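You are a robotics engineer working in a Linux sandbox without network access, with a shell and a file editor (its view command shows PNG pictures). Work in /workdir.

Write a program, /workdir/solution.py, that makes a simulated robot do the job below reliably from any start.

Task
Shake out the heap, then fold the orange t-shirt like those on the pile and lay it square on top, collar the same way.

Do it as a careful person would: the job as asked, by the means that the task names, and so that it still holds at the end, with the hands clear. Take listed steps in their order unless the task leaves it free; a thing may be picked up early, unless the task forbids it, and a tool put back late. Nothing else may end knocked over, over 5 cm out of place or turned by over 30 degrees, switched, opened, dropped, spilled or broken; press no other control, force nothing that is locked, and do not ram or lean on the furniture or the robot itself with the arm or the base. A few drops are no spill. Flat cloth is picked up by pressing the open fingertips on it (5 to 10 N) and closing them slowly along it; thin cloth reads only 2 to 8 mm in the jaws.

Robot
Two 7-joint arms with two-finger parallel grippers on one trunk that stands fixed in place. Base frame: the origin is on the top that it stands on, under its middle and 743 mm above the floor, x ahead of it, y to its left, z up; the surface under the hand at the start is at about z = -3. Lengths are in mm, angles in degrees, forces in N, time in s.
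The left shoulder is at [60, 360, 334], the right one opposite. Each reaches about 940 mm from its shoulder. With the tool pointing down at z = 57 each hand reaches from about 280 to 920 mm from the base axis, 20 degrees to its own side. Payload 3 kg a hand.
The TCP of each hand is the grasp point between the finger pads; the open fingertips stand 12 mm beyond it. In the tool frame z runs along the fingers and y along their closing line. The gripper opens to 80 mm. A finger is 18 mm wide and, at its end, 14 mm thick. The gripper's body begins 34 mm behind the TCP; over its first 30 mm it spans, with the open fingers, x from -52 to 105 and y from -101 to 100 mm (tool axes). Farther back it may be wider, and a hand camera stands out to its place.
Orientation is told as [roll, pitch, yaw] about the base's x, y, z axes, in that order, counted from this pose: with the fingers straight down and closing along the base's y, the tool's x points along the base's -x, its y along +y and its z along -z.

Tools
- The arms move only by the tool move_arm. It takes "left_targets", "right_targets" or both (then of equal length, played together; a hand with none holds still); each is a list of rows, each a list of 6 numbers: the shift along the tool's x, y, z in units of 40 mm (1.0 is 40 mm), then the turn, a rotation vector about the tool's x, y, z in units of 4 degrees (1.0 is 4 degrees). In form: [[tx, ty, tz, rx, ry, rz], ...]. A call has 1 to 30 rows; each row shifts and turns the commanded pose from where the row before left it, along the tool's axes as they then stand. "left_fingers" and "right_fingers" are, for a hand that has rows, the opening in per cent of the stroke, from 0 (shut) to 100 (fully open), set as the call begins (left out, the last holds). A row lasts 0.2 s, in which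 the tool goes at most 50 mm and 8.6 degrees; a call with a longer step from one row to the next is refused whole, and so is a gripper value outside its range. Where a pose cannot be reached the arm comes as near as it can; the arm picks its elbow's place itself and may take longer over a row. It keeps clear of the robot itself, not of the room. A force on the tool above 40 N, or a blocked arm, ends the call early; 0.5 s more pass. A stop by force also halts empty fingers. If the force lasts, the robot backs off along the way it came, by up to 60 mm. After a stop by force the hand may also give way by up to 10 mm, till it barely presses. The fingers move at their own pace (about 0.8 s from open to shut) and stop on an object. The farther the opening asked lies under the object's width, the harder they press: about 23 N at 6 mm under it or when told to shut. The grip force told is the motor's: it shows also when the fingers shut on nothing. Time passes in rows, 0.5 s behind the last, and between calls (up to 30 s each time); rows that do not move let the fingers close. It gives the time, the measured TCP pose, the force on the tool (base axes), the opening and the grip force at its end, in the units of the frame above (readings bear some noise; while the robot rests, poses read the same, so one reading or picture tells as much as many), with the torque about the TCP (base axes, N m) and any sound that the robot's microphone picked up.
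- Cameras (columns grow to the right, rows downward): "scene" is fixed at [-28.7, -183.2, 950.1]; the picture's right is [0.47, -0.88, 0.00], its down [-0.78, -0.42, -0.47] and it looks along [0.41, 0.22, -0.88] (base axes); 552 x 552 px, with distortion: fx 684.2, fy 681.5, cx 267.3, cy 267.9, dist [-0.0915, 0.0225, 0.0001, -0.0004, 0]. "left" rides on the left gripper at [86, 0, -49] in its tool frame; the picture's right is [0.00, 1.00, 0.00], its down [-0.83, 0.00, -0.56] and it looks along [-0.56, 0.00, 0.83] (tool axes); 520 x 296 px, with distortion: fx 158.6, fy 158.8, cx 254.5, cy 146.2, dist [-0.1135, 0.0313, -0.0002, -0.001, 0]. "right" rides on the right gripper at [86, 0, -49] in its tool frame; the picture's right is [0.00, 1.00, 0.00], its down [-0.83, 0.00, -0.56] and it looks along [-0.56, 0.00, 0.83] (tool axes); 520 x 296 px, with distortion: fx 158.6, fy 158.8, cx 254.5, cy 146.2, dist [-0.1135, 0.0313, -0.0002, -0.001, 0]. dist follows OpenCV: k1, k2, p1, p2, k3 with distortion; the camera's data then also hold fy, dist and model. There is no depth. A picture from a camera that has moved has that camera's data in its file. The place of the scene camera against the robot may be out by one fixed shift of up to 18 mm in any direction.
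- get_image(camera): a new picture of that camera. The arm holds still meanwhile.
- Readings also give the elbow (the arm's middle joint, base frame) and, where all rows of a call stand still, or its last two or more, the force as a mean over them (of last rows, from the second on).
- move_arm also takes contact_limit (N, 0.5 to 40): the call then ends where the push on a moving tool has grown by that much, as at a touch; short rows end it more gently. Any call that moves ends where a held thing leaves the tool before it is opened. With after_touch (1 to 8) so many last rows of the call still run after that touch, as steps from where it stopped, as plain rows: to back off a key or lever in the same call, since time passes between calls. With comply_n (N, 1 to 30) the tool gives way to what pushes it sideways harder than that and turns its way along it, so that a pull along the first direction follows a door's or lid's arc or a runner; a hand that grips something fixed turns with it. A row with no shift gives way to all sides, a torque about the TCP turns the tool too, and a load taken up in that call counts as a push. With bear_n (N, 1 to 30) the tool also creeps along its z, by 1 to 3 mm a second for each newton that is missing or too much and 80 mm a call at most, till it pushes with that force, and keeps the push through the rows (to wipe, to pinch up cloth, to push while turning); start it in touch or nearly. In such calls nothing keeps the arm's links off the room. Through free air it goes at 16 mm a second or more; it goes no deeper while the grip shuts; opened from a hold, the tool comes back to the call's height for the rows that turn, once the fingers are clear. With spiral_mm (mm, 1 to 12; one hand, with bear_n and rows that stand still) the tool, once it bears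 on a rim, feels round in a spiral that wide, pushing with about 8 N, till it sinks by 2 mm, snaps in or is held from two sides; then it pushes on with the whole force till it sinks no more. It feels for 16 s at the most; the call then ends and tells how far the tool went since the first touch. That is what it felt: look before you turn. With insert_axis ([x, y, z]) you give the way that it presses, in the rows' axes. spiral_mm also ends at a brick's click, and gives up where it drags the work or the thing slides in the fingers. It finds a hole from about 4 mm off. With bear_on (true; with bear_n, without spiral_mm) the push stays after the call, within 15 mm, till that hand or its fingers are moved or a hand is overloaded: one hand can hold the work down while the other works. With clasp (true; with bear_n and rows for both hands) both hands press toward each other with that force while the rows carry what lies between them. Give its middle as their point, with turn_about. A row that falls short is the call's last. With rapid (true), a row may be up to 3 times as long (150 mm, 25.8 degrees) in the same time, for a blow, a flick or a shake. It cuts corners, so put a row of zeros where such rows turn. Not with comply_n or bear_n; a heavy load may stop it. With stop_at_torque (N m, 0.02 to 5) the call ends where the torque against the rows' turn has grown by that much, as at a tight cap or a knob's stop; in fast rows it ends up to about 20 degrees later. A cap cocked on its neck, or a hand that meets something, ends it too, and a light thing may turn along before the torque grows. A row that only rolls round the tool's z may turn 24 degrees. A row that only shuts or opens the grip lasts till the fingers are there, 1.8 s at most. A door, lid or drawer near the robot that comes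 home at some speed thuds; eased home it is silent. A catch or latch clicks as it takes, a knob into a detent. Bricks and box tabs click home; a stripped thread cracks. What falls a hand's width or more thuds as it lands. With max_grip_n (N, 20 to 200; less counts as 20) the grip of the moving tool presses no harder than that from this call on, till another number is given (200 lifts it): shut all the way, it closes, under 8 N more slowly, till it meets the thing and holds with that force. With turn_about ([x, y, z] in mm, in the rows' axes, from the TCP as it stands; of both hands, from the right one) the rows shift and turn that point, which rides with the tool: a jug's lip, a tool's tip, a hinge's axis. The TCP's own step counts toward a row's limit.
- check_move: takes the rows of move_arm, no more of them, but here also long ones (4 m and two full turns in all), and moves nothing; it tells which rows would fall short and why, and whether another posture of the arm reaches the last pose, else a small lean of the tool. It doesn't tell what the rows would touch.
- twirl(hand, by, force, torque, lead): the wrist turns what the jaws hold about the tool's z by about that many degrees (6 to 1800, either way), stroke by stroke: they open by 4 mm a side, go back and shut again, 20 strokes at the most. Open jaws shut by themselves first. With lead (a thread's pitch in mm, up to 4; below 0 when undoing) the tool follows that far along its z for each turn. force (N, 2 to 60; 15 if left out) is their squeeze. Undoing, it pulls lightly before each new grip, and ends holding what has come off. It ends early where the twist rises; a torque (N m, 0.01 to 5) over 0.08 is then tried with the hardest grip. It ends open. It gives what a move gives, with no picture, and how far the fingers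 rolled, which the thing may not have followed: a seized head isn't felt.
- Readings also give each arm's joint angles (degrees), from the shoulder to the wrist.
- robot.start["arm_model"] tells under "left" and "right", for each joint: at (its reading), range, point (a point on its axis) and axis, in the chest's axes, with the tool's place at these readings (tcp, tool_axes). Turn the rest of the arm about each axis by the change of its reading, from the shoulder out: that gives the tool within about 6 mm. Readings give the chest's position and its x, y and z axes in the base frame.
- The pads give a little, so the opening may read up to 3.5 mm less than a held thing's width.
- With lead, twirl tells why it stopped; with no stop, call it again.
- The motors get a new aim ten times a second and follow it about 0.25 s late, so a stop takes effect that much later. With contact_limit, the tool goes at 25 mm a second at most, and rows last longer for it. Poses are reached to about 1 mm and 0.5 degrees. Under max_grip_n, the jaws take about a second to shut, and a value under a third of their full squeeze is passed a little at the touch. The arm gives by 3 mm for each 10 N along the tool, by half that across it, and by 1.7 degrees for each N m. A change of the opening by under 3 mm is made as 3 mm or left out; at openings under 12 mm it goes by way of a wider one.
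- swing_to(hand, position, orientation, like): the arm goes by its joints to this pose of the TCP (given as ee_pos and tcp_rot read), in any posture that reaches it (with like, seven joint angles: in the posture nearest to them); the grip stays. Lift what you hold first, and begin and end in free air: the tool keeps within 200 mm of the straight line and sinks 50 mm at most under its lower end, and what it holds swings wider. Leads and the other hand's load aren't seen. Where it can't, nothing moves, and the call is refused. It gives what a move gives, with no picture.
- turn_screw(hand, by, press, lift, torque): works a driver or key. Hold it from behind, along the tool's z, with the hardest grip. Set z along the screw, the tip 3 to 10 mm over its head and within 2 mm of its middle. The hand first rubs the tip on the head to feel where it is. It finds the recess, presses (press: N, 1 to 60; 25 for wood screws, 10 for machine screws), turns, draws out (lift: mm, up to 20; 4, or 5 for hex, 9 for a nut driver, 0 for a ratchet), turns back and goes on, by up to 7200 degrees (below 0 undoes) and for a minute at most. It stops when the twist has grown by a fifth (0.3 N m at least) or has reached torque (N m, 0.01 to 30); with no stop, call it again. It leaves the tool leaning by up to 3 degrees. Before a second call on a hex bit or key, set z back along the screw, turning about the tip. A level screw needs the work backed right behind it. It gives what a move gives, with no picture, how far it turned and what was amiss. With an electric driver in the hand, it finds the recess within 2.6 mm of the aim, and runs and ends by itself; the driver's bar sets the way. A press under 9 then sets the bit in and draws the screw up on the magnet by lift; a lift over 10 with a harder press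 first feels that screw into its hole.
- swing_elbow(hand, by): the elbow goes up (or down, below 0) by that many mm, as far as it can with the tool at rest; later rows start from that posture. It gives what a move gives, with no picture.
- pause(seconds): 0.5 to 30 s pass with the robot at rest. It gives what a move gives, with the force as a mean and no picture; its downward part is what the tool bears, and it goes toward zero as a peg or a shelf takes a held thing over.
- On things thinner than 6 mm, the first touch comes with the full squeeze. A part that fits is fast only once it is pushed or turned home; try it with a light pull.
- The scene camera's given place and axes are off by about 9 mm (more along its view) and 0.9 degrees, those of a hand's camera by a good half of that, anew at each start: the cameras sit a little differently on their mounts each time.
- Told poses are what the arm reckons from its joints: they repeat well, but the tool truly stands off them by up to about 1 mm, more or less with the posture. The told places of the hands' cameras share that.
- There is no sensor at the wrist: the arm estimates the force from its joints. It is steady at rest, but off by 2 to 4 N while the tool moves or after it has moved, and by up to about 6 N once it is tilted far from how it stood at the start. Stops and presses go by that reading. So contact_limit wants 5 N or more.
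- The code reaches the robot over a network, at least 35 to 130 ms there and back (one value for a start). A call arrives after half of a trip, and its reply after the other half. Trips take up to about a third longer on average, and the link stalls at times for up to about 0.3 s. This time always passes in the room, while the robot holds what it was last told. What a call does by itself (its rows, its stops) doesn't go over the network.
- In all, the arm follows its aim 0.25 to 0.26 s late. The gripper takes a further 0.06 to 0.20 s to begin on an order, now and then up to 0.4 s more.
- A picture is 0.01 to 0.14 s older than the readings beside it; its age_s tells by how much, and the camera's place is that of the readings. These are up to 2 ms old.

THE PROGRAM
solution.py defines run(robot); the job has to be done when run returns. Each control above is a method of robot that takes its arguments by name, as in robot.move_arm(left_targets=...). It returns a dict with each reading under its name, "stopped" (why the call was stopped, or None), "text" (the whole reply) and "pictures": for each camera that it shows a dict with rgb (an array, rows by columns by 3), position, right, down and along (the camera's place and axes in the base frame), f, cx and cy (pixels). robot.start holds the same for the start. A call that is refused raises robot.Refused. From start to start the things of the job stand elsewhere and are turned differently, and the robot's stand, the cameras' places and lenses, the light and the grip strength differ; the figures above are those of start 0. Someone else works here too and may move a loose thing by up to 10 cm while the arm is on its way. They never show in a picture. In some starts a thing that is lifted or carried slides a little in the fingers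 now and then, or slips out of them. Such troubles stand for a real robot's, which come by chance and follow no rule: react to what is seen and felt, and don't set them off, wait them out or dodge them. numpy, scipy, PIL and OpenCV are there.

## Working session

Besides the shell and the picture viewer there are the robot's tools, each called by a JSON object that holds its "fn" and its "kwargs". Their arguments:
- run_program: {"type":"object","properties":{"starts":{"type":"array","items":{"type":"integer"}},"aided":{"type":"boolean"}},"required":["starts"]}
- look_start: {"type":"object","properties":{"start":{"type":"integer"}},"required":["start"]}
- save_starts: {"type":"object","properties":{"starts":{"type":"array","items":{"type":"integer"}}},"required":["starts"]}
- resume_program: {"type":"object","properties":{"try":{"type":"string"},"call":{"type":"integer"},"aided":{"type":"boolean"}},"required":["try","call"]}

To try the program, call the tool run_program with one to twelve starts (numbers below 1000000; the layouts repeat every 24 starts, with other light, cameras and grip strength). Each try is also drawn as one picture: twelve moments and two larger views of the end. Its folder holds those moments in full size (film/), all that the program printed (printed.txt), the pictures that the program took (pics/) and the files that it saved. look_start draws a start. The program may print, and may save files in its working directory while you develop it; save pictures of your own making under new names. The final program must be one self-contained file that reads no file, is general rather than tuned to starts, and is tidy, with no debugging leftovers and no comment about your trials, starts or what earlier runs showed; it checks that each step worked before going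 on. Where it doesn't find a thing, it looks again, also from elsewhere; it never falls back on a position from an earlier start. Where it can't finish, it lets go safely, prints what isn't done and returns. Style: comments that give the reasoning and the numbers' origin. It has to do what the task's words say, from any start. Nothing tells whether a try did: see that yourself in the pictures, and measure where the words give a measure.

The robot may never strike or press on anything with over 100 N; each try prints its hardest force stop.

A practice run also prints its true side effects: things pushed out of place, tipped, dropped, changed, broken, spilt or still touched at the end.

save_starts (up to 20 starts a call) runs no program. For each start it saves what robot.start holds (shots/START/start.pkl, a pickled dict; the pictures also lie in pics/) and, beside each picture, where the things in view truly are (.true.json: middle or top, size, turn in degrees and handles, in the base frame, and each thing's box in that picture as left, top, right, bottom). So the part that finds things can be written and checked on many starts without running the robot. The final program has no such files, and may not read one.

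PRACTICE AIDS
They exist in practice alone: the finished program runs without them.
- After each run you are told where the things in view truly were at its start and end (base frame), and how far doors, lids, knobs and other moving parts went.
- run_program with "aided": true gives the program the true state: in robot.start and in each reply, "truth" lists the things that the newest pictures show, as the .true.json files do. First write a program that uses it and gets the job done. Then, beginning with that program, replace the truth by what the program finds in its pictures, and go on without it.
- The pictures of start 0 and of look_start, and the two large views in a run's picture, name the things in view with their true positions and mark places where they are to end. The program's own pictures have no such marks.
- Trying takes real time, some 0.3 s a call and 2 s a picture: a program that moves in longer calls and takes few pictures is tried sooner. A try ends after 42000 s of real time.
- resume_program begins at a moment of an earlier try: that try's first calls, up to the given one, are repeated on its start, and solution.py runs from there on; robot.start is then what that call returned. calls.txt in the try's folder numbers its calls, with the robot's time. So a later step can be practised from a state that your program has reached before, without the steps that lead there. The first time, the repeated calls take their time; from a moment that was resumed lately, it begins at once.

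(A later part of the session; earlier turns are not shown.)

```bash
cd /workdir && cat src/50_job.py
```

```text
# ---------------------------------------------------------------- the job

SURVEY = ((430, 250, 450, 34), (350, 180, 450, 60), (540, 330, 400, 15))      # x, |y|, z, pitch
LEVEL = np.array([1, 1, 0, 0, 0, 0])          # keeps the level part of a change of pose
STRIP_PRESSES = ((390, 0), (70, 0))
TO_PACKET = (NECK[0] - 1.5 * PILE_SIZE[0], 0), 180        # from the strip's frame to the packet's
PILE_END = -116                   # where scans show the pile's folded edge
NEAT, SQUARE = 24, 16             # flaw allowed in an outline, and between the edges on the pile


class Job:
    def __init__(self, robot):
        self.robot, self.arms = robot, Arms(robot)
        self.table_z, self.touches = 0.0, []
        self.cameras = self.table = self.room = self.views = self.last_seen = None
        self.route = {}           # the ways from the last pinch on
        self.misses = 0           # pinches in a row that caught nothing
        self.allowance = 0        # grows with each fresh beginning, so that the job comes to an end

    # -------- looking

    def picture(self, hand):
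        return self.robot.get_image(camera=hand)["pictures"][hand]

    def view(self, goals):
        self.arms.travel(goals)
        self.arms.stay(goals, STROKE)
        return [View(self.picture(hand), self.cameras[hand]) for hand in goals]

    def survey(self):
        """Look all round for the table, the pile and the shirt; from elsewhere if one is missed."""
        for ahead, up in ((0, 0), (60, 90), (-50, -50)):
            pictures = {hand: [] for hand in HANDS}
            for x, y, z, pitch in SURVEY:
                self.arms.travel({hand: pose((x + ahead, y * SIDE[hand]), z + up, 0, pitch) for hand in HANDS})
                self.arms.stay(HANDS, STROKE)
                for hand in HANDS:
                    pictures[hand].append(self.picture(hand))
            self.cameras = {hand: HandCamera(pictures[hand]) for hand in HANDS}
            views = [View(picture, self.cameras[hand]) for hand in HANDS for picture in pictures[hand]]
            self.table = find_table(views)
            pile = find_pile(views, self.table, self.table_z)
            if pile := find_print(self.view_closely(pile.origin), self.table_z + PILE_HEIGHT, pile, 110):
                self.room = Room(self.table, pile)
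                if cloth := find_cloth(views[::len(SURVEY)], self.table, self.table_z, pile):
                    self.last_seen = cloth.middle
                    return
        raise Trouble("the shirt or the pile can't be found")

    def view_widely(self, spot):
        """Views from both hands side by side, as nearly over a spot as they get."""
        for share in np.linspace(1, 0.1, 10):
            x, y = (400, 0) + share * (spot + (65, 0) - (400, 0))
            goals = {hand: pose((x, y + 140 * SIDE[hand]), 430, 0, 20)[None] for hand in HANDS}
            if x > 150 and least(clearances(goals)) > 20:
                with contextlib.suppress(Trouble):
                    return self.view(goals)
        raise Trouble("the hands can't get over the table")

    def view_closely(self, spot):
        """The view from one hand's camera straight over a spot, clear of the fingers."""
        options = [{hand: unwound(hand, pose(spot + 68 * heading(yaw), z, yaw, 17))}
                   for z in (280, 380) for yaw in range(0, 360, 30) for hand in HANDS
                   if spot[0] > 60 or SIDE[hand] * spot[1] >= 0]
        for goals in sorted(options, key=lambda goals: -min(least(clearances(goals)), 40))[:8]:
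            with contextlib.suppress(Trouble):
                return self.view(goals)
        raise Trouble("no hand can get over that spot")

    def scan(self, spot):
        """Views from one hand at up to nine places, over the middle and the edges of a packet."""
        ring = np.array([(0, 0), (1, 0), (1, 1), (0, 1), (-1, 1), (-1, 0), (-1, -1), (0, -1), (1, -1)]) * (85, 95)
        options = []
        for hand, yaw, z in itertools.product(HANDS, range(0, 360, 30), (200, 240)):
            if spot[0] > 60 or SIDE[hand] * spot[1] >= 0:
                way = unwound(hand, pose(Frame(spot, yaw).to_base(ring + (68, 0)), z, yaw, 17))
                room = least(clearances({hand: way[:, None]}))
                options.append((np.clip(room, -10, AMPLE).mean() - z / 15, hand, way[room > 10]))
        for _, hand, way in ranked([option for option in options if len(option[2]) > 3], -np.inf)[:6]:
            views = []
            with contextlib.suppress(Trouble):
                self.arms.travel({hand: way[0]})
                for at in way:
                    self.arms.follow({hand: [at, at]}, CALM, STROKE)
                    views.append(View(self.picture(hand), self.cameras[hand]))
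            if len(views) > 3:
                return views
        raise Trouble("no hand can get over that spot")

    def check_pile(self, views, least_shift):
        """Follow the pile if someone has moved it."""
        pile = find_print(views, self.table_z + PILE_HEIGHT, self.room.pile, 110)
        log('pile', pile and self.room.pile.offset_of(pile))
        if pile and misplacement(pile, self.room.pile) > least_shift:
            self.room = Room(self.table, pile)

    def look(self, spot):
        """See the whole shirt, which should be about a spot."""
        self.views = []
        for _ in range(3):
            self.views += self.view_widely(spot)
            self.check_pile(self.views, 30)
            cloth = find_cloth(self.views, self.table, self.table_z, self.room.pile)
            if not cloth:
                self.survey()
                spot, self.views = self.last_seen, []
            elif len(unseen := cloth.cut_off()) > 3:
                spot = unseen.mean(0)
            else:
                break
        if not cloth:
            raise Trouble("the shirt can't be found")
        self.last_seen = cloth.middle
        return cloth

    def see(self, shape, guess):
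        """Check that the shirt has a shape, and find its frame."""
        cloth = self.look(guess.to_base(shape.middle))
        frame = shape.fit(cloth, guess)
        log('SEE', guess.offset_of(frame), 'flaw', shape.flaw(cloth, frame))
        if shape is not FLAT and shape.flaw(cloth, frame) > NEAT + 15 + self.allowance:
            raise Trouble("a fold came out untidy")
        return cloth, frame

    def inspect(self, spot):
        """See the packet, which should be about a spot, on the table or the pile; gives it and its frame."""
        for _ in range(3):
            self.views, pile = self.scan(spot), self.room.pile
            found = find_packet(self.views, self.table, self.table_z, pile, spot)
            dump(self)
            if found and norm(found[0].middle - spot) < 70:
                break
            spot = (found[0] if found else self.look(self.last_seen)).middle
        else:
            raise Trouble("the folded shirt can't be found")
        cloth, with_pile = found
        if not cloth.shows_print():
            raise Trouble("the folded shirt doesn't show its front")
        packet = packet_frame(cloth)
        # A pile that a drag has shoved shows beyond the packet's folded edge.
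        if misplacement(packet, pile) < 70:
            whole, own = (np.mean([each.edge_from(pile, (0, y), (-1, 0))[0] for y in (-50, 0, 50)]) for each in (with_pile, cloth))
            log('FAR', whole, own)
            if whole < min(own, PILE_END) - 6:
                self.room = Room(self.table, pile.moved((whole - PILE_END, 0)))
        return cloth, packet

    # -------- handling cloth

    def approach(self, ways):
        """Bring the hands over the ways' first poses. Hands that will be close swing in wider apart."""
        above = {hand: raised(way[:1], 110) for hand, way in ways.items()}
        middle = np.mean(list(above.values()), axis=0)
        apart = {hand: at + 35 * unit((at - middle) * LEVEL) for hand, at in above.items()}
        if clearances(above)[-1].min() < 70 and least(clearances(apart)) > min(least(clearances(above)), 5):
            self.arms.travel(apart)
            self.arms.follow(above, CALM)
        else:
            self.arms.travel(above)

    def get_ready(self, plans, least_score=-150, rehearsed=False):
        """Bring the hands over the start of the best plan that the arms can carry through."""
        for (score, plan), wanted in itertools.product(ranked(plans, least_score)[:10], (AMPLE / 2, 1.5 * AMPLE)):
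            _, ways = eased(self.room, lambda _: (plan, []), wanted=wanted)
            if least(clearances(ways)) > -25 and all(self.room.keeps_off(way) for way in ways.values()):
                ways = {hand: raised(way, self.table_z) for hand, way in ways.items()}
                with contextlib.suppress(Trouble):
                    self.approach(ways)
                    if self.arms.can_follow(ways):
                        if rehearsed:
                            self.rehearse(ways)
                        log('READY', round(score), list(ways), why(self.room, ways))
                        return ways

    def rehearse(self, ways):
        """Go through the high part of the ways with empty hands: the elbows drift in ways that no check foretells."""
        try:
            self.arms.follow(part(ways, slice(2, -2)), CALM)
        finally:
            self.retrace(ways, 3, -3)
        self.approach(ways)

    def retrace(self, ways, first, last):
        """Go back along the ways to a pose, from where the hands are but from none beyond last."""
        apart = sum(norm(way[:last + 1, :3] - self.arms.pose(hand)[:3]) for hand, way in ways.items())
        with contextlib.suppress(Trouble):
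            self.arms.follow(part(ways, slice(max(apart.argmin(), first), first - 1, -1)), CALM)

    def press(self, ways, opening, thickness):
        """Lower the open fingertips at the ways' first poses till they press on the cloth."""
        self.arms.follow({hand: raised(way[0], thickness) for hand, way in ways.items()}, GENTLE, opening)
        self.arms.touch({hand: raised(way[0], self.table_z - 2 - way[0, 2]) for hand, way in ways.items()})
        self.touches += [self.arms.pose(hand)[2] for hand in ways]
        self.table_z = min(min(self.touches) - FINGERTIP - 1, 0)

    def pinch(self, ways, opening, thickness):
        """Close the pressing fingers, drawing a little toward the ways' second poses."""
        arms, self.route = self.arms, dict(ways)
        self.press(ways, opening, thickness)
        goals = {}
        for hand, way in ways.items():
            # After a miss, a hand that stands on a wad presses into it, by 10 N more at most.
            spare = arms.pose(hand)[2] - tip_depth(way[0], opening) - self.room.floor(way[0, :2]) - self.table_z - 1
            goals[hand] = raised(arms.pose(hand), -np.clip(spare, 0, min(2 * self.misses, 3))) + (way[1] - way[0]) * LEVEL / 2
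        try:
            arms.follow(goals, 30, 0, max_grip_n=20)
        except Trouble:       # a finger that chatters on bare wood stops the call, and the hand eases off
            arms.stay(ways, 0)
        before = np.inf
        while 3 < (width := max(map(arms.opening, ways))) < before - 1:       # the jaws may still be closing
            before = width
            arms.stay(ways)
        self.misses = 0 if min(map(arms.opening, ways)) > EMPTY_JAWS else self.misses + 1
        return not self.misses

    def bear(self, ways, speeds, **options):
        """Move with the cloth and check that it is still held."""
        self.arms.follow(ways, speeds, **options)
        if min(map(self.arms.opening, ways)) < EMPTY_JAWS:
            raise Trouble("the cloth slipped from a hand")

    def release(self, ways, opening):
        """Open the fingers on the step to the ways' last poses, and lift them off the cloth."""
        ways = {hand: along_way(way[-2:], (0.25, 1, 1)) for hand, way in ways.items()}
        for way in ways.values():
            way[:, 2] += tip_depth(way, opening) - FINGERTIP + (0, 0, 40)
        self.arms.follow(ways, (20, 60, CALM), opening)

    def let_go(self):
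        """Take whatever hangs from the hands back the way it came, open them and lift them clear."""
        arms, ways = self.arms, self.route
        if any(EMPTY_JAWS < arms.opening(hand) < 20 and arms.pose(hand)[2] > 130 for hand in ways):
            self.retrace(ways, 1, HANGING)
        with contextlib.suppress(Trouble):
            arms.stay(HANDS, STROKE / 2)
        arms.rise(HANDS, 180)

    @contextlib.contextmanager
    def attempt(self, step):
        """If a step goes wrong, let go; the next look shows what has come of it."""
        try:
            yield
        except Trouble as trouble:
            print(f"{step} went wrong: {trouble}")
            self.let_go()

    def stroke(self, ways, opening):
        """Press on the cloth and draw it along under the fingertips."""
        self.press(ways, opening, 26)
        self.arms.follow({hand: raised(way, self.arms.pose(hand)[2] - way[0, 2] - 0.7) for hand, way in ways.items()}, GENTLE)
        self.arms.rise(ways, 150)

    def slide(self, frame, shape, press, later, lead=None):
        """Slide the cloth to where there is room; gives its new frame."""
        ways = self.get_ready(slide_plans(self.room, frame, shape.outline, press, later, lead))
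        if not ways:
            return frame
        self.stroke(ways, STROKE)
        start, end = (Frame(at[:2], at[3]) for at in next(iter(ways.values()))[[0, -1]])
        log('SLID', frame.offset_of(end.moved(*start.offset_of(frame))))
        return end.moved(*start.offset_of(frame))

    def presses(self, cloth, frame, spots):
        return pinch_at(*(frame.to_local(self.room.grip(cloth, at, 56)) for at in frame.to_base(spots)))

    # -------- shaking out

    def stretch(self, ways):
        """Part the hands toward the ways' second poses till the cloth is taut; gives the ways so wide."""
        apart = {hand: unit((ways[hand] - ways[OTHER[hand]]) * LEVEL) for hand in HANDS}
        spare = (ways["left"][1] - ways["left"][0]) @ apart["left"][0]
        while spare > 2:
            spare -= min(spare, 8)
            self.bear({hand: ways[hand][1] - spare * apart[hand][1] for hand in HANDS}, BRISK)
            if -np.mean([self.arms.force(hand) @ apart[hand][1, :3] for hand in HANDS]) > 2.8:
                spare += 6
                break
        return {hand: ways[hand] - max(spare, 0) * apart[hand] for hand in HANDS}

    def shake_and_lay(self, ways, opening):
        if not self.pinch(ways, opening, 12):
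            raise Trouble("a pinch caught no cloth")
        self.bear(part(ways, slice(1, HANGING + 1)), (CALM, *[BRISK] * (HANGING - 1)))
        self.arms.raise_elbows(ways)
        ways = part(ways, slice(HANGING, None))
        ways = part(self.stretch(ways) if len(ways) == 2 else ways, slice(1, None))
        hanging, laid = np.mean([way[[0, -1], :2] for way in ways.values()], axis=0)
        flick = pose(50 * unit(laid - hanging), -30, 0)
        self.bear({hand: [way[0] + k * flick for k in (1, 0, 1, 0, 1, 0, 0, 0)] for hand, way in ways.items()},
                  2 * BRISK, rapid=True)
        self.bear(part(ways, slice(1, -1)), (CALM, BRISK, BRISK, CALM))
        self.release(ways, 22)
        self.arms.rise(ways, 150)
        self.last_seen = 0.45 * hanging + 0.55 * laid

    def choices(self, cloth, lie, held):
        """Lists of plans, each with the fingers' opening, the most promising first."""
        if lie and lie.misfit(cloth) < 22:
            yield plans_by_edge(self.room, cloth, lie, held), 40
        if len(held) == 1 and norm(np.subtract(*cloth.ends())) > 480:
            yield plans_by_ends(self.room, cloth), 50
        tips = sorted(cloth.tips(), key=lambda tip: any(norm(tip - point) < 150 for point in held))
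        for plans in plans_by_tip(self.room, cloth, [*tips, cloth.middle + 1]):
            yield plans, 60

    def smooth(self, cloth, frame):
        """Stroke pleats out, toward where the outline falls short, as long as that helps."""
        before = np.full(len(SPOTS), np.inf)
        for _ in range(7):
            lack = lack_at_spots(cloth, frame)
            need = (lack - SLIGHT_LACK) * (lack < np.minimum(GROSS_LACK, 0.8 * before))
            log('SMOOTH', lack, need.argmax() if need.max() > 0 else None)
            if need[spot := need.argmax()] <= 0:
                break
            before[spot] = lack[spot]
            if ways := self.get_ready(stroke_plans(self.room, cloth, frame, SPOTS[spot], lack[spot]), -30):
                with self.attempt("A stroke"):
                    self.stroke(ways, 24)
                cloth, frame = self.see(FLAT, frame)
        return cloth, frame

    def shake_out(self):
        """Hang, shake and lay the shirt till it lies flat on its front; gives its frame."""
        held, nearly_flat, failures = [], 0, 0
        for _ in range(ROUNDS):
            cloth = self.look(self.last_seen)
            lie = fit_lie(cloth) if cloth.area > 0.5 * FLAT.area else None
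            if cloth.area > NEARLY_FLAT:
                cloth, frame = self.smooth(cloth, FLAT.fit(cloth, lie.frame))
                log('FLAT', cloth.shows_print(), 'flaw', FLAT.flaw(cloth, frame), side_fold_merits(self.room, frame.place))
                if (FLAT.flaw(cloth, frame) < NEAT + 4 * nearly_flat and not cloth.shows_print()
                        and side_fold_merits(self.room, frame.place).max() > -20 - 8 * nearly_flat):
                    return frame
                lie, nearly_flat = fit_lie(cloth), nearly_flat + 1
            if lie: log('LIE', lie.numbers, lie.misfit(cloth), cloth.area, cloth.shows_print())
            for plans, opening in itertools.islice(self.choices(cloth, lie, held), failures // 2, None):
                log('PLANS', opening, np.sort([p[0] for p in plans])[::-1][:6])
                if ways := self.get_ready(plans):
                    break
            else:
                raise Trouble("the shirt lies out of reach")
            held, failures = [], failures + 1
            with self.attempt("A shake"):
                self.shake_and_lay(ways, opening)
                held, failures = [way[-1, :2] for way in ways.values()], 0
        raise Trouble("the shirt would not lie flat")

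    # -------- folding

    def fold(self, shape, frame, holds_for, bite, presses, lead=None):
        """Make one fold, first sliding the shirt if the arms lack room; gives its frame."""
        slides = misses = 0
        while slides + misses < 5:
            cloth, frame = self.see(shape, frame)
            holds = holds_for(cloth, frame, bite + 6 * misses)
            holds[0, :, 5] /= 1 + 2 * misses      # after a miss, the hand bites deeper and stands straighter
            plans = [(self.room.margin(ways), ways) for ways in self.room.manned(in_places(holds, frame.place))]
            log('FOLD', frame.place, self.room.holding(holds, frame.place), why(self.room, max(plans, key=lambda p: p[0])[1]))
            roomy = self.room.holding(holds[::2], frame.place) > -14 - 8 * slides and misses < 2 + slides
            if not (ways := roomy and self.get_ready(plans, -50)):
                frame = self.slide(frame, shape, self.presses(cloth, frame, presses),
                                   functools.partial(self.room.holding, holds[::2]), lead)
                slides += 1
            elif self.pinch(ways, bite + 6 * misses + BESIDE, 8):
                with self.attempt("A fold"):
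                    self.bear(part(ways, slice(1, -1)), CALM)
                    self.release(ways, 18)
                self.arms.rise(ways, 150)
                return frame
            else:
                self.let_go()
                misses += 1
        raise Trouble("a fold could not be made")

    def turn_like_pile(self, frame):
        """Turn the strip if the packet couldn't be carried as it would lie. It has room for both hands yet."""
        def later(places):
            askew = abs(wrap(places[:, 2] + 180 - self.room.pile.angle))
            return np.minimum(self.room.holding(end_fold(cloth, frame, END_BITE)[::2], places), 0) - askew / 2

        for _ in range(2):
            cloth, frame = self.see(STRIP, frame)
            packet = frame.moved(*TO_PACKET)
            if abs(wrap(packet.angle - self.room.pile.angle)) < 30 or carry_plans(self.room, packet, AMPLE / 2, -20):
                break
            frame = self.slide(frame, STRIP, self.presses(cloth, frame, STRIP_PRESSES), later)
        return frame

    def fold_up(self, frame):
        """Fold both sides in and the collar's half over them; gives the packet's frame."""
        first = (1, -1)[side_fold_merits(self.room, frame.place).argmax()]
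        for shape, side, far_edge in ((FLAT, first, HEM[1]), (ONE_SIDE_IN[first], -first, CREASE)):
            y = side * (57 - far_edge)
            frame = self.fold(shape, frame, functools.partial(side_fold, side), SIDE_BITE,
                              ((380, y), (60, y)), np.array([0, -side]))
        return self.fold(STRIP, self.turn_like_pile(frame), end_fold, END_BITE, STRIP_PRESSES).moved(*TO_PACKET)

    # -------- stacking

    def carry(self, packet, least_score):
        """Carry the packet to the pile with both hands; gives its new frame, or None if they can't."""
        for more_room in (0, 20, 40):
            plans = carry_plans(self.room, packet, AMPLE / 2 + more_room, least_score - 3 * more_room)
            if (ways := self.get_ready(plans, rehearsed=True)) or not plans:
                break
        if not ways:
            return None
        if not self.pinch(ways, END_BITE + BESIDE, 20):
            raise Trouble("a pinch caught no cloth")
        self.bear(part(ways, slice(1, OVER_PILE + 1)), CALM)
        pile = self.room.pile
        self.check_pile([View(self.picture(hand), self.cameras[hand]) for hand in HANDS], 20)
        moved = self.room.pile.moved(*pile.offset_of(Frame((0, 0), 0)))
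        ways = {hand: in_places(way, np.append(moved.origin, wrap(moved.angle))) for hand, way in ways.items()}
        self.bear(part(ways, slice(OVER_PILE + 1, -3)), GENTLE)
        self.route = {}           # most of the packet lies by now; if a hand falls short, the rest is dropped
        with self.attempt("Laying the folded shirt"):
            self.arms.follow(part(ways, slice(-3, -1)), GENTLE)
            self.release(ways, 32)
        with self.attempt("Drawing the hands back"):      # they may be wound round the mast
            self.arms.follow(part(ways, slice(-4, 3, -1)), CALM)
        touching, halfway = np.mean([way[-5:-3, :2] for way in ways.values()], axis=0)
        return Frame(halfway, angle_of(touching - halfway)).moved((PILE_SIZE[0] / 2 - LAYING[1, 0], 0))

    def pull(self, plans):
        """Pull at the packet with one hand; gives where it should then be, or None if no plan can be done."""
        if not (ways := self.get_ready(plans)):
            return None
        if not self.pinch(ways, END_BITE + BESIDE, 20):
            raise Trouble("a pinch caught no cloth")
        self.arms.follow(part(ways, slice(1, -1)), GENTLE)
        self.release(ways, 32)
        self.arms.rise(ways, 150)
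        return self.room.pile

    def drag(self, packet):
        return self.pull(drag_plans(self.room, packet))

    def line_up(self, packet, to_drag, wanted):
        """Slide the packet before the pile's collar, or else turn it like the pile where both hands reach."""
        before = self.room.before_pile

        def later(places):
            if to_drag:
                return AMPLE - norm(before.to_local(in_places(PACKET.outline, places)) - PACKET.outline).mean(-1) / 2
            reach = np.minimum(self.room.holding(pinch_at(*folded_edge((85, -85), 10)), places), wanted)
            return reach - wanted - 20 - abs(wrap(places[:, 2] - before.angle)) / 3

        return self.slide(packet, PACKET, pinch_at((-10, 0), (-10, 0)), later)

    def bring_nearer(self, packet, tries):
        """Take the packet a step toward its place; gives its new frame, or None if nothing helps."""
        if self.room.floor(packet.to_base(0.7 * PACKET.edge)).any():
            return self.drag(packet) or self.carry(packet, -15)
        self.check_pile(self.view_closely(self.room.pile.origin), 0)
        room = self.room
        to_drag = (tries < 3 and room.lying(PACKET.outline, room.before_pile.place) > 0
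                   and ranked(drag_plans(room, room.before_pile), 0))
        return (self.carry(packet, -22 if to_drag else -40 - 10 * tries) or self.drag(packet)
                or self.line_up(packet, to_drag, tries * AMPLE))

    def stack(self, guess):
        """Bring the packet onto the pile, and draw the corners of its folded edge out to the pile's."""
        cloth, packet = self.inspect(guess.origin)
        tugs = 0
        for tries in range(1, 9):
            guess = packet
            with self.attempt("Stacking"):
                if misplacement(packet, self.room.pile) > 45:
                    guess = self.bring_nearer(packet, tries)
                else:
                    guess, tugs = tugs < 3 and self.pull(tug_plans(self.room, cloth, packet)), tugs + 1
            if not guess:
                break
            cloth, packet = self.inspect(guess.origin)
            log('STACK', guess.offset_of(packet), self.room.pile.offset_of(packet), misplacement(packet, self.room.pile))
        self.result = cloth, packet
        return misplacement(packet, self.room.pile)

    def take_off(self, spot):
        """If any of the shirt lies on the pile, put the shirt down at a spot."""
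        for _ in range(3):
            pile = self.room.pile
            found = find_packet(self.scan(pile.origin), self.table, self.table_z, pile, pile.origin)
            if not found or depth_in_box(pile.to_local(found[0].edge), PILE_SIZE).max() < 15:
                return
            plans = [(self.room.margin(ways), ways) for angle in range(0, 180, 30) for ways in self.room.manned(hold(
                abreast(np.array([found[0].middle] * 2), 0, 0), (PILE_HEIGHT + ON_TABLE + 6, IN_GAP["left"][2]), [angle] * 2))]
            with self.attempt("Taking the shirt off the pile"):
                if (ways := self.get_ready(plans)) and self.pinch(ways, 70, 30):
                    self.bear(part(ways, 1), CALM)
                    self.route, self.last_seen = {}, spot
                    self.arms.travel({hand: pose(spot, way[1, 2], 0) for hand, way in ways.items()})
                    self.arms.follow({hand: pose(spot, 110, 0) for hand in ways}, CALM)
                self.let_go()

    def work(self):
        self.survey()
        self.heap = self.last_seen
        for self.allowance in ALLOWANCES:
            try:
                off = self.stack(self.fold_up(self.shake_out()))
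            except Trouble as trouble:
                print(f"Beginning anew: {trouble}")
                self.let_go()
            else:
                if off > 25:
                    raise Trouble(f"the folded shirt lies {off:.0f} mm off the pile's edges")
                return
        raise Trouble("the shirt is not folded and on the pile")


ROUNDS, ALLOWANCES = 9, (0,)


def run(robot):
    job = Job(robot)
    try:
        job.work()
        print("The shirt is folded and lies on the pile.")
    except Trouble as trouble:
        job.let_go()
        print(f"Not done: {trouble}")
```

```bash
cd /workdir && cat src/30_vision.py src/35_shirt.py src/37_relief.py
```

```text
# ---------------------------------------------------------------- pictures

# For one material, red - green rises and falls again as the light grows, because the cameras
# compress highlights. This is that curve for wood, over the green value. Measured against it,
# a material reads about the same in light and shadow, and the cloth 1.8 times the table.
WOOD_CURVE = ((15, 30, 60, 90, 120, 150, 180, 210, 235, 255), (10, 18, 26, 34, 38, 35, 30, 25, 17, 10))
CLOTH_OVER_TABLE = 1.8

# Where a true-mounted hand camera sees the open fingertips (column of the inner edge, row of
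# the top edge; the mean over many mountings), and how far they are along its view.
FINGERTIP_PIXELS = np.array([[193.9, 197.05], [315.1, 197.05]])
FINGERTIP_DEPTH = 97.0


def smoothed(picture):
    return cv2.GaussianBlur(np.float32(picture["rgb"]), (0, 0), 0.7)


def undistort(picture, pixels):
    matrix = np.array([[picture["f"], 0, picture["cx"]], [0, picture["fy"], picture["cy"]], [0, 0, 1]])
    return cv2.undistortPoints(np.float64(pixels)[:, None], matrix, np.float64(picture["dist"]))[:, 0]


class HandCamera:
    """A hand camera's mounting error, blind pixels and table colour, from its own pictures."""

    def __init__(self, pictures):
        # The hand is grey in every picture; all else is wood-coloured in at least one.
        colour = np.max([rgb[..., 0] - rgb[..., 2] for rgb in map(smoothed, pictures)], axis=0)
        tips = np.array([self._fingertip(colour, *tip) for tip in FINGERTIP_PIXELS])
        if np.abs(tips - FINGERTIP_PIXELS).max() > 24 or abs(tips[0, 1] - tips[1, 1]) > 6:
            tips = FINGERTIP_PIXELS
        # The fingertips are so near that they show the camera's shift, hardly its tilt.
        due, seen = (undistort(pictures[0], t) for t in (FINGERTIP_PIXELS, tips))
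        depth = FINGERTIP_DEPTH * np.ptp(due[:, 0]) / np.ptp(seen[:, 0])
        self.shift = FINGERTIP_DEPTH * np.append(due.mean(0), 1) - depth * np.append(seen.mean(0), 1)

        blind = np.zeros(colour.shape, np.uint8)
        finger = np.array([[7, -7], [-32, -7], [-130, 95], [-25, 95], [7, 40]])
        for tip, mirror in zip(tips, (1, -1)):
            cv2.fillPoly(blind, [np.int32(tip + finger * [mirror, 1])], 1)
        body = np.flatnonzero(np.median(colour[225:, 215:295], axis=1)
                              < 0.65 * np.median(colour[180:220, 215:295]))
        blind[225 + (body[0] if len(body) else 70) - 12:] = 1
        self.blind = blind > 0

        # The robot stands on the table, so there is table between and before its arms' feet.
        ahead = Grid((250, 0), 220, 10).xy
        self.table_colour = 1
        self.table_colour = np.nanmedian([View(p, self).on_plane("redness", ahead, 0) for p in pictures])

    @staticmethod
    def _fingertip(colour, column, row, zoom=4):
        inward = 1 if column < colour.shape[1] / 2 else -1
        left, top = int(column - 15 * inward - 40), int(row - 26)
        window = cv2.resize(colour[top:top + 70, left:left + 80], None, fx=zoom, fy=zoom)
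        grey = window < np.percentile(window, [6, 60]).mean()
        rows, columns = np.nonzero(largest_part(opened(grey, 4 * zoom + 1)))
        if not len(rows):
            return np.zeros(2)
        edge = columns.max() if inward > 0 else columns.min()
        return np.array([left, top]) + (np.array([edge, rows.min()]) + 0.5) / zoom - 0.5


class View:
    """One picture of a hand camera, to be read at places in the base frame."""

    def __init__(self, picture, camera):
        self.picture, self.camera = picture, camera
        self.axes = np.array([picture[k] for k in ("right", "down", "along")], float)
        self.position = picture["position"] + camera.shift @ self.axes
        rgb = smoothed(picture)
        rgb[camera.blind] = np.nan
        red, green, blue = np.moveaxis(rgb, -1, 0)
        # Where red clips, it is guessed from green and blue, by a line through bright cloth, wood and white.
        trust = np.interp(red, (246, 253), (1, 0.1))
        red += (1 - trust) * np.maximum(green + 1.2 * (green - blue) - 25 - red, 0)
        redness = (red - green) / np.interp(green, *WOOD_CURVE)
        # Hue tells cloth from wood less clearly than redness does, but sheen doesn't change it.
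        hue = (red - green) / np.maximum(red - blue + 12, 25) + 0.0012 * np.maximum(green, 90)
        # The grain is the fine pattern of cloth and wood, equally strong all over the picture.
        grain = np.log(smoothed(picture)[..., 1] + 20)
        grain -= cv2.GaussianBlur(grain, (0, 0), 3)
        grain = np.where(camera.blind, np.nan, grain / np.sqrt(cv2.GaussianBlur(grain ** 2, (0, 0), 3) + 1e-5))
        self.layers = {
            "green": green, "redness": redness, "hue": hue, "trust": trust, "grain": grain,
            # 1 on cloth, 0 on the table, about -0.5 on the floor, -1.3 on grey, less on blue
            "orange": (redness / camera.table_colour - 1) / (CLOTH_OVER_TABLE - 1),
        }

    def learn_wood(self, xy, z, bare):
        """Measure colours against this picture's own bare table, at each brightness."""
        bare = bare & (self.on_plane("orange", xy, z) > -0.6)
        levels = np.int32(self.on_plane("green", xy, z)[bare] / 8)
        known = np.flatnonzero(np.bincount(levels) > 30)
        if len(known):
            wood = {name: np.interp(self.layers["green"], 8 * known + 4,
                                    ndimage.median(self.on_plane(name, xy, z)[bare], levels, known))
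                    for name in ("redness", "hue")}
            # Flat cloth is 0.55 redder than wood, and 0.11 farther in hue.
            redness, hue, trust = (self.layers[name] for name in ("redness", "hue", "trust"))
            self.layers["orange"] = ((redness / wood["redness"] - 1) / 0.55
                                     + trust * np.maximum(hue - wood["hue"], -0.11) / 0.11) / (1 + trust)

    def on_plane(self, layer, xy, z):
        """A layer's values at these places and heights; NaN where they aren't seen."""
        picture = self.picture
        ray = (xy - self.position[:2]) @ self.axes[:, :2].T + np.multiply.outer(z - self.position[2], self.axes[:, 2])
        depth = np.maximum(ray[..., 2], 1)
        x, y = ray[..., 0] / depth, ray[..., 1] / depth
        k1, k2, p1, p2, k3 = picture["dist"]
        r2 = x * x + y * y
        bulge = 1 + r2 * (k1 + r2 * (k2 + r2 * k3))
        column = (x * bulge + 2 * p1 * x * y + p2 * (r2 + 2 * x * x)) * picture["f"] + picture["cx"]
        row = (y * bulge + p1 * (r2 + 2 * y * y) + 2 * p2 * x * y) * picture["fy"] + picture["cy"]
        column, row = (np.float32(np.clip(v, -9, 9999)) for v in (column, row))
        return cv2.remap(np.float32(self.layers[layer]), column, row, cv2.INTER_LINEAR,
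                         borderMode=cv2.BORDER_CONSTANT, borderValue=np.nan)


def fused(views, xy, z):
    """How orange these places are by all views together; NaN where none shows them."""
    orange, trust = (np.array([view.on_plane(layer, xy, z) for view in views]) for layer in ("orange", "trust"))
    weight = np.nansum(trust * np.isfinite(orange), 0)
    return np.nansum(trust * np.clip(orange, -1, 0.8), 0) / np.where(weight > 0, weight, np.nan)


def mean_seen(maps, unseen=0.0):
    """The mean of several maps over those that show each place."""
    count = np.isfinite(maps).sum(0)
    return np.where(count, np.nansum(maps, 0) / np.maximum(count, 1), unseen)


def best_match(grid, values, pattern, reach, angles):
    """The frame in which pattern(local places) agrees best with a map, and how well."""
    patch = Grid((0, 0), grid.cell * round(reach / grid.cell), grid.cell)
    found = []
    for angle in angles:
        kernel = np.float32(pattern(Frame((0, 0), angle).to_local(patch.xy)))
        score = cv2.filter2D(np.float32(values), -1, kernel, borderType=cv2.BORDER_CONSTANT)
        best = np.unravel_index(score.argmax(), score.shape)
        found.append((Frame(grid.xy[best], angle), score[best]))
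    return max(found, key=lambda match: match[1])


def depth_in_box(local, size):
    return (np.asarray(size) / 2 - np.abs(local)).min(-1)


# ---------------------------------------------------------------- table and pile

TABLE_SIZE = (1200, 800)          # measured in top-down maps


def find_table(views):
    """The table top: wood just inside its edges and something else just outside."""
    grid = Grid((250, 0), 1100, 10)
    maps = np.array([view.on_plane("orange", grid.xy, 0) for view in views])
    maps[maps < -0.95] = np.nan       # the grey robot hides what is behind it
    wood = mean_seen(np.clip(maps + 0.3, -0.25, 0.25))

    def edges(local):
        depth = depth_in_box(local, TABLE_SIZE)
        return np.clip(depth / 10, -1, 1) * (np.abs(depth) < 50) + 0.15 * (depth > 0)

    rough, _ = best_match(grid, wood, edges, 800, range(0, 180, 4))
    return best_match(grid, wood, edges, 800, rough.angle + np.arange(-3, 3.1, 0.75))[0]


# The folded shirts on the pile, in the frame of the top one (x toward the collar).
PILE_SIZE = (244, 215)
PILE_OUTLINE = box(-122, 134, -116, 116)      # with the shirt below, which lies a little askew
PILE_HEIGHT = 42
DISC, DISC_RADIUS = np.array([-22, 6]), 23.5  # the print: a white disc over three blue bars
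BARS = ((-40, 53), (-57, 37), (-73, 21))      # each bar's x from the disc, and its half length
PRINT_MIDDLE, PRINT_REACH = DISC - (26, 0), 66


def ink(local):
    x, y = np.moveaxis(local - DISC, -1, 0)
    return np.any([np.hypot(x, y) < DISC_RADIUS] + [(abs(x - at) < 4.5) & (abs(y) < half) for at, half in BARS], 0)


def print_pattern(local):
    """Weights that set the print against the cloth about it."""
    inked = ink(local)
    plain = (abs(local - PRINT_MIDDLE).max(-1) < PRINT_REACH) & ~inked
    return plain / plain.sum() - inked / inked.sum()


def find_print(views, z, guess, reach):
    """The frame of a folded shirt within reach of a guess, by its print; None if that isn't seen."""
    def orange(xy):
        return mean_seen(np.clip([view.on_plane("orange", xy, z) for view in views], -1.3, 0.6), 0.6)

    grid = Grid(guess.origin, reach + 110, 4)
    rough, _ = best_match(grid, orange(grid.xy) - 0.6, print_pattern, 132, guess.angle + np.arange(-42, 43, 6))
    local = Grid(PRINT_MIDDLE, PRINT_REACH, 2).xy

    def unlike(place, blur):
        maps = (ndimage.gaussian_filter(np.float32(m), blur).ravel() for m in (ink(local), orange(Frame.at(place).to_base(local))))
        return np.dot(*(unit(m - m.mean()) for m in maps))

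    place = rough.place
    for blur in (4, 1.5):
        fit = optimize.minimize(unlike, place, blur, "Nelder-Mead",
                                options={"initial_simplex": place + 5 * np.eye(4, 3), "xatol": 0.1})
        place = fit.x
    return Frame.at(place) if fit.fun < -0.65 else None


def find_pile(views, table, table_z):
    """The top shirt of the pile, roughly: a cloth rectangle that bears the print."""
    grid = Grid(table.origin, 760, 6)
    allowed = depth_in_box(table.to_local(grid.xy), TABLE_SIZE) > -20
    maps = np.array([view.on_plane("orange", grid.xy, table_z + PILE_HEIGHT) for view in views])
    for layer in maps:
        cloth = ndimage.binary_fill_holes(ndimage.binary_closing(layer > 0.45, iterations=2))
        layer[(layer < -0.6) & ~cloth] = np.nan       # grey that is not the print: the robot
    orange = np.where(allowed, mean_seen(np.clip(maps, -1, 1)), 0)

    def pile(local):
        depth = depth_in_box(local, PILE_SIZE) - 8
        inside, outside = (depth > 0) & (depth < 35), (depth < 0) & (depth > -35)
        return inside / inside.sum() - 0.5 * outside / outside.sum() + 0.6 * print_pattern(local)

    return best_match(grid, orange, pile, 210, range(0, 360, 10))[0]


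# ---------------------------------------------------------------- the shirt's outline

class Shape:
    """An outline that the shirt should have at some stage, in its own frame."""

    def __init__(self, outline):
        self.outline, self.edge = outline, outline_points(outline, 12)
        self.middle, self.area = self.edge.mean(0), cv2.contourArea(np.float32(outline))
        self.grid = Grid(self.middle, 400, 2)
        self.depth_map = self.grid.depth_in(self.grid.fill(outline))

    def depth(self, local):
        return self.grid.sample(self.depth_map, local)

    def fit(self, cloth, guess):
        def misses(place):
            depth = self.depth(Frame.at(place).to_local(cloth.edge))
            return depth - np.clip(depth, 0, cloth.unseen)

        return Frame.at(optimize.least_squares(misses, guess.place, loss="cauchy", f_scale=8).x)

    def flaw(self, cloth, frame):
        """How far the cloth sticks out of this outline or falls short of it; short sleeves count less."""
        lack = cloth.lack(frame.to_base(self.edge)) / np.where(abs(self.edge[:, 1]) <= HEM[1], 1, 3)
        return max(-self.depth(frame.to_local(cloth.edge)).min(), lack.max())


# The flat shirt, measured in top-down maps; x runs from the hem to the collar.
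HEM, ARMPIT, CUFF_LOW, CUFF, SHOULDER_SEAM, NECK = HALF_SHIRT = np.array(
    [[0, 177], [277, 177], [275, 222], [355, 265], [430, 160], [468, 55]], float)
PRINT = np.array([300.0, 0])
MIRROR = np.array([1, -1])
CREASE = PILE_SIZE[1] / 2 - 6     # of the side folds, from the middle; they roll outward as the shirt is carried
HEM_CREASE = 76                   # narrower flaps would fall open at the hem while the folded shirt hangs
FLAT = Shape(np.vstack([HALF_SHIRT, [[456, 0]], HALF_SHIRT[::-1] * MIRROR]))
HALF_STRIP = np.array([[0, HEM_CREASE], [210, CREASE], [451, CREASE], NECK])
ONE_SIDE_IN = {side: Shape(np.vstack([HALF_STRIP, HALF_SHIRT[::-1] * MIRROR]) * (1, side)) for side in (1, -1)}
STRIP = Shape(np.vstack([HALF_STRIP, HALF_STRIP[::-1] * MIRROR]))
PACKET = Shape(box(-PILE_SIZE[0] / 2, PILE_SIZE[0] / 2, -CREASE, CREASE))
PACKET_THICKNESS = 16
OVERHANG = 70                     # so much cloth may hang over the table's edge
BRINK = 10                        # and that edge is known to within this


class Cloth:
    """The shirt as seen from above: its mask in a map and its outline."""

    def __init__(self, grid, mask, orange, on_table):
        self.grid, self.mask, self.orange = grid, mask, orange
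        self.depth = grid.depth_in(mask)
        self.edge = outline_points(ndimage.gaussian_filter1d(grid.outline(mask), 1.5, axis=0, mode="wrap"), 6)
        self.middle = grid.xy[mask].mean(0)
        self.area = mask.sum() * grid.cell ** 2
        self.inked = (self.depth > 10) & (orange < -0.2)
        # Where the outline runs along the table's edge, more cloth may hang down out of sight.
        self.unseen = OVERHANG * (grid.sample(on_table, self.edge) < BRINK)
        brink = on_table < BRINK
        hanging = brink & (grid.depth_in(mask & brink) > np.maximum(1.5 * (on_table - BRINK), -OVERHANG))
        self.lacking = np.maximum(-grid.depth_in(mask | hanging), 0)

    def lack(self, points):
        """How far the cloth falls short of these points."""
        return self.grid.sample(self.lacking, points)

    def corner(self, near, outward):
        """The point of the outline that juts out most in a direction, near a given one."""
        apart = self.edge - near
        return self.edge[np.argmax(apart @ outward - norm(apart) ** 2 / 90)]

    def edge_from(self, frame, start, toward):
        """Where a ray last leaves the cloth, all in a frame's own axes."""
        ray = start + np.arange(400)[::-1, None] * np.asarray(toward)
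        return ray[np.minimum(self.grid.sample(self.depth, frame.to_base(ray)), 0).argmax()]

    def cut_off(self):
        """The points of the outline at which the pictures end."""
        return self.edge[self.grid.sample(self.grid.depth_in(np.isnan(self.orange)), self.edge) > -6]

    def ends(self):
        """The two points of the outline that are farthest apart."""
        apart = norm(self.edge[:, None] - self.edge)
        return self.edge[list(np.unravel_index(apart.argmax(), apart.shape))]

    def tips(self):
        """Lobes and corners, the one with the narrowest neck first: it is likely a sleeve."""
        hull = self.grid.fill(cv2.convexHull(np.float32(self.edge))[:, 0])
        notch = self.grid.sample(self.grid.depth_in(hull), self.edge)
        lobes = []
        for steps in range(8, 20):
            before, after = np.roll(self.edge, steps, 0), np.roll(self.edge, -steps, 0)
            in_cloth = self.grid.sample(self.depth, (before + after) / 2) > 0
            set_off = 40 + np.minimum(np.roll(notch, steps), np.roll(notch, -steps)) - notch
            lobes.append(in_cloth * set_off * steps / (norm(after - before) + 20))
        lobes = ndimage.gaussian_filter1d(np.max(lobes, axis=0), 1, mode="wrap")
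        peaks = np.flatnonzero(lobes == ndimage.maximum_filter1d(lobes, 17, mode="wrap"))
        return self.edge[peaks[np.argsort(-lobes[peaks])]]

    def shows_print(self):
        return self.inked.sum() * self.grid.cell ** 2 > 400

    def toward_collar(self):
        """The heading from the print's bars to its disc, which is its thickest part."""
        depth = self.grid.depth_in(self.inked)
        return angle_of(self.grid.xy[depth > 0.7 * depth.max()].mean(0) - self.grid.xy[self.inked].mean(0))


class Lie:
    """The shirt lying flat but for one straight fold, which may also miss it altogether."""

    def __init__(self, numbers):
        x, y, angle, fold_angle, self.fold_offset = self.numbers = numbers
        self.frame = Frame(np.array([x, y]) - FLAT.middle[0] * heading(angle), angle)
        self.fold_normal = heading(fold_angle)

    def past_fold(self, local):
        return (local - FLAT.middle) @ self.fold_normal - self.fold_offset

    def place(self, local):
        """Where these points of the flat shirt lie."""
        over = np.maximum(self.past_fold(local), 0)[..., None]
        return self.frame.to_base(local - 2 * over * self.fold_normal)

    def overlap(self, local):
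        """How deep these points lie over or under the part on the fold's other side."""
        mirrored = local - 2 * self.past_fold(local)[..., None] * self.fold_normal
        return FLAT.depth(mirrored)

    def misses(self, cloth):
        """How far the seen outline is from this one, and this one outside the seen."""
        local = self.frame.to_local(cloth.edge[::2])
        depth = np.minimum(np.maximum(FLAT.depth(local), self.overlap(local)), -self.past_fold(local))
        return np.append(depth - np.clip(depth, 0, cloth.unseen[::2]), cloth.lack(self.place(FLAT.edge)))

    def misfit(self, cloth):
        return np.sqrt((self.misses(cloth) ** 2).sum() / len(cloth.edge[::2]))


def radii(points, centre):
    """How far a shape reaches from a centre, in 72 directions."""
    reach = np.zeros(72)
    np.maximum.at(reach, np.int32(np.round(angle_of(points - centre) / 5)) % 72, norm(points - centre))
    return reach


@functools.lru_cache
def folded_shapes():
    """Fold, middle and radii of the shirt for folds all over it."""
    points = FLAT.grid.xy[::4, ::4][FLAT.depth_map[::4, ::4] > 0]
    shapes = []
    for fold in itertools.product(range(0, 360, 10), range(0, 241, 20)):
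        lying = Lie((0, 0, 0, *fold)).place(points)
        cells = np.unique(np.round(lying / 12) @ [1, 1j]).mean() * 12
        middle = np.array([cells.real, cells.imag])
        shapes.append((fold, middle, radii(lying, middle)))
    return [np.array(column) for column in zip(*shapes)]


def fit_lie(cloth):
    """The once-folded shirt whose outline is most like the one seen."""
    folds, middles, reaches = folded_shapes()
    seen = radii(cloth.grid.xy[cloth.mask], cloth.middle)
    unlike = np.array([np.abs(reaches - np.roll(seen, -turn)).mean(1) for turn in range(72)])
    lies = []
    for turn in np.argsort(unlike.min(1))[:14]:
        shape = unlike[turn].argmin()
        guess = [*Frame(cloth.middle, 5 * turn).to_base(-middles[shape]), 5 * turn, *folds[shape]]
        lies.append(Lie(optimize.least_squares(lambda numbers: Lie(numbers).misses(cloth), guess,
                                               loss="soft_l1", f_scale=10, max_nfev=25).x))
    return min(lies, key=lambda lie: lie.misfit(cloth))


def find_cloth(views, table, table_z, pile):
    """The largest patch of cloth on the table besides the pile; None if there is none."""
    grid = Grid(table.origin, 760, 3)
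    on_table = depth_in_box(table.to_local(grid.xy), TABLE_SIZE)
    corners = pile.to_base(PILE_OUTLINE)
    hidden = np.zeros(grid.shape, bool)
    for view in views:
        eye = view.position
        beyond = eye[:2] + (corners - eye[:2]) / (1 - PILE_HEIGHT / (eye[2] - table_z))
        hidden |= grid.fill(cv2.convexHull(np.float32(np.vstack([corners, beyond])))[:, 0])

    def patch(level):
        orange = fused(views, grid.xy, table_z + 4)
        inked = ndimage.binary_dilation((orange < -0.5) & (on_table > 20), iterations=2) & ~opened(~(orange > level), 25)
        mask = largest_part(opened(((orange > level) | inked) & (on_table > -50) & ~hidden, 3))
        return ndimage.binary_fill_holes(~opened(~mask, 3)), orange

    # In bright light the cloth stands out less.
    rough, _ = patch(np.interp(mean_seen([view.on_plane("green", grid.xy, table_z) for view in views]), (130, 165), (0.45, 0.25)))
    for view in views:
        view.learn_wood(grid.xy, table_z, (on_table > 20) & (grid.depth_in(rough | hidden) < -15))
    mask, orange = patch(0.45)
    return Cloth(grid, mask, orange, on_table) if mask.sum() * grid.cell ** 2 > 100 * 100 else None


# ---------------------------------------------------------------- the folded shirt by its height

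def relief(views, xy, table_z):
    """The heights at which the views agree on the grain; where they don't, that of the nearest such place."""
    # Views from far aside count less: for them an edge may hide the place.
    weights = np.float32([np.exp(-norm(xy - view.position[:2]) / 70) for view in views])
    levels, agreement = table_z + np.arange(-14, 120, 2), []
    for z in levels:
        grains = np.array([view.on_plane("grain", xy, z) for view in views])
        shares = weights * np.isfinite(grains)
        shares, grains = shares / (shares.sum(0) + 1e-9), np.nan_to_num(grains)
        alike = (shares * grains).sum(0) ** 2 - ((shares * grains) ** 2).sum(0)
        at_best = (shares * (1 - shares) * grains ** 2).sum(0)
        agreement.append(cv2.GaussianBlur(alike, (0, 0), 2) / (cv2.GaussianBlur(at_best, (0, 0), 2) + 0.03))
    heights = levels[np.argmax(agreement, 0)]
    sure = opened((np.max(agreement, 0) > 0.35) & (ndimage.morphological_gradient(heights, 3) < 11), 5)
    return heights[tuple(ndimage.distance_transform_edt(~sure, return_indices=True)[1])]


def find_packet(views, table, table_z, pile, spot):
    """The folded shirt about a spot, and that together with the pile; None if it isn't there."""
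    grid = Grid(spot, 260, 2.5)
    on_table = depth_in_box(table.to_local(grid.xy), TABLE_SIZE)
    on_pile = grid.depth_in(grid.fill(pile.to_base(PILE_OUTLINE)))
    for view in views:
        rough = opened(view.on_plane("orange", grid.xy, table_z) > 0.35, 5)
        view.learn_wood(grid.xy, table_z, (on_table > 20) & (grid.depth_in(rough) < -15))
    z = relief(views, grid.xy, table_z)
    orange = fused(views, grid.xy, z)
    # A place is bare if any one view shows wood there. The cloth's rim lies lower than its top.
    wood = np.any([opened(abs(view.on_plane("orange", grid.xy, z - 5) + 0.2) < 0.55, 3) for view in views], 0)
    cloth = ndimage.binary_fill_holes(~opened(~opened((orange > 0.45) & ~wood, 3), 7))
    bare = wood & (on_table > 20) & (z < table_z + 16)
    height = z - (np.median(z[bare]) if bare.any() else table_z)
    # Beside the pile's folded end, low cloth is the pile itself, which a drag may have shoved.
    beside = on_pile < np.interp(pile.to_local(grid.xy)[..., 0], (-120, -60), (-40, -4))
    packet = largest_part(opened(cloth & (beside | (height > PILE_HEIGHT + 5)), 5))
    packet |= cloth & (grid.depth_in(packet) > -35) & (pile.to_local(grid.xy)[..., 0] > 40) & (on_pile < 8)
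    packet = ndimage.binary_fill_holes(~opened(~largest_part(packet), 25))
    DBG.update(height=height, bias=np.median(z[bare]) - table_z, cloth=cloth)
    if packet.sum() * grid.cell ** 2 > 100 * 100:
        return [Cloth(grid, mask, orange, on_table) for mask in (packet, largest_part(cloth | packet))]
DBG = {}


def packet_frame(cloth):
    """The folded shirt's frame, from its sides and its folded edge; its open end is too ragged."""
    frame = Frame(cloth.middle, cloth.toward_collar())
    for _ in range(3):
        rear, front = (np.mean([cloth.edge_from(frame, (x, 0), (0, side)) for x in xs for side in (1, -1)], axis=0)
                       for xs in ((-80, -50), (30, 60)))
        left, middle, right = end = [cloth.edge_from(frame, (0, y), (-1, 0)) for y in (65, 0, -65)]
        frame = frame.moved((np.mean(end, axis=0)[0] + PILE_SIZE[0] / 2, (rear + front)[1] / 2),
                            angle_of(2 * unit(front - rear) + left_of(unit(right - left))))
    return frame
```

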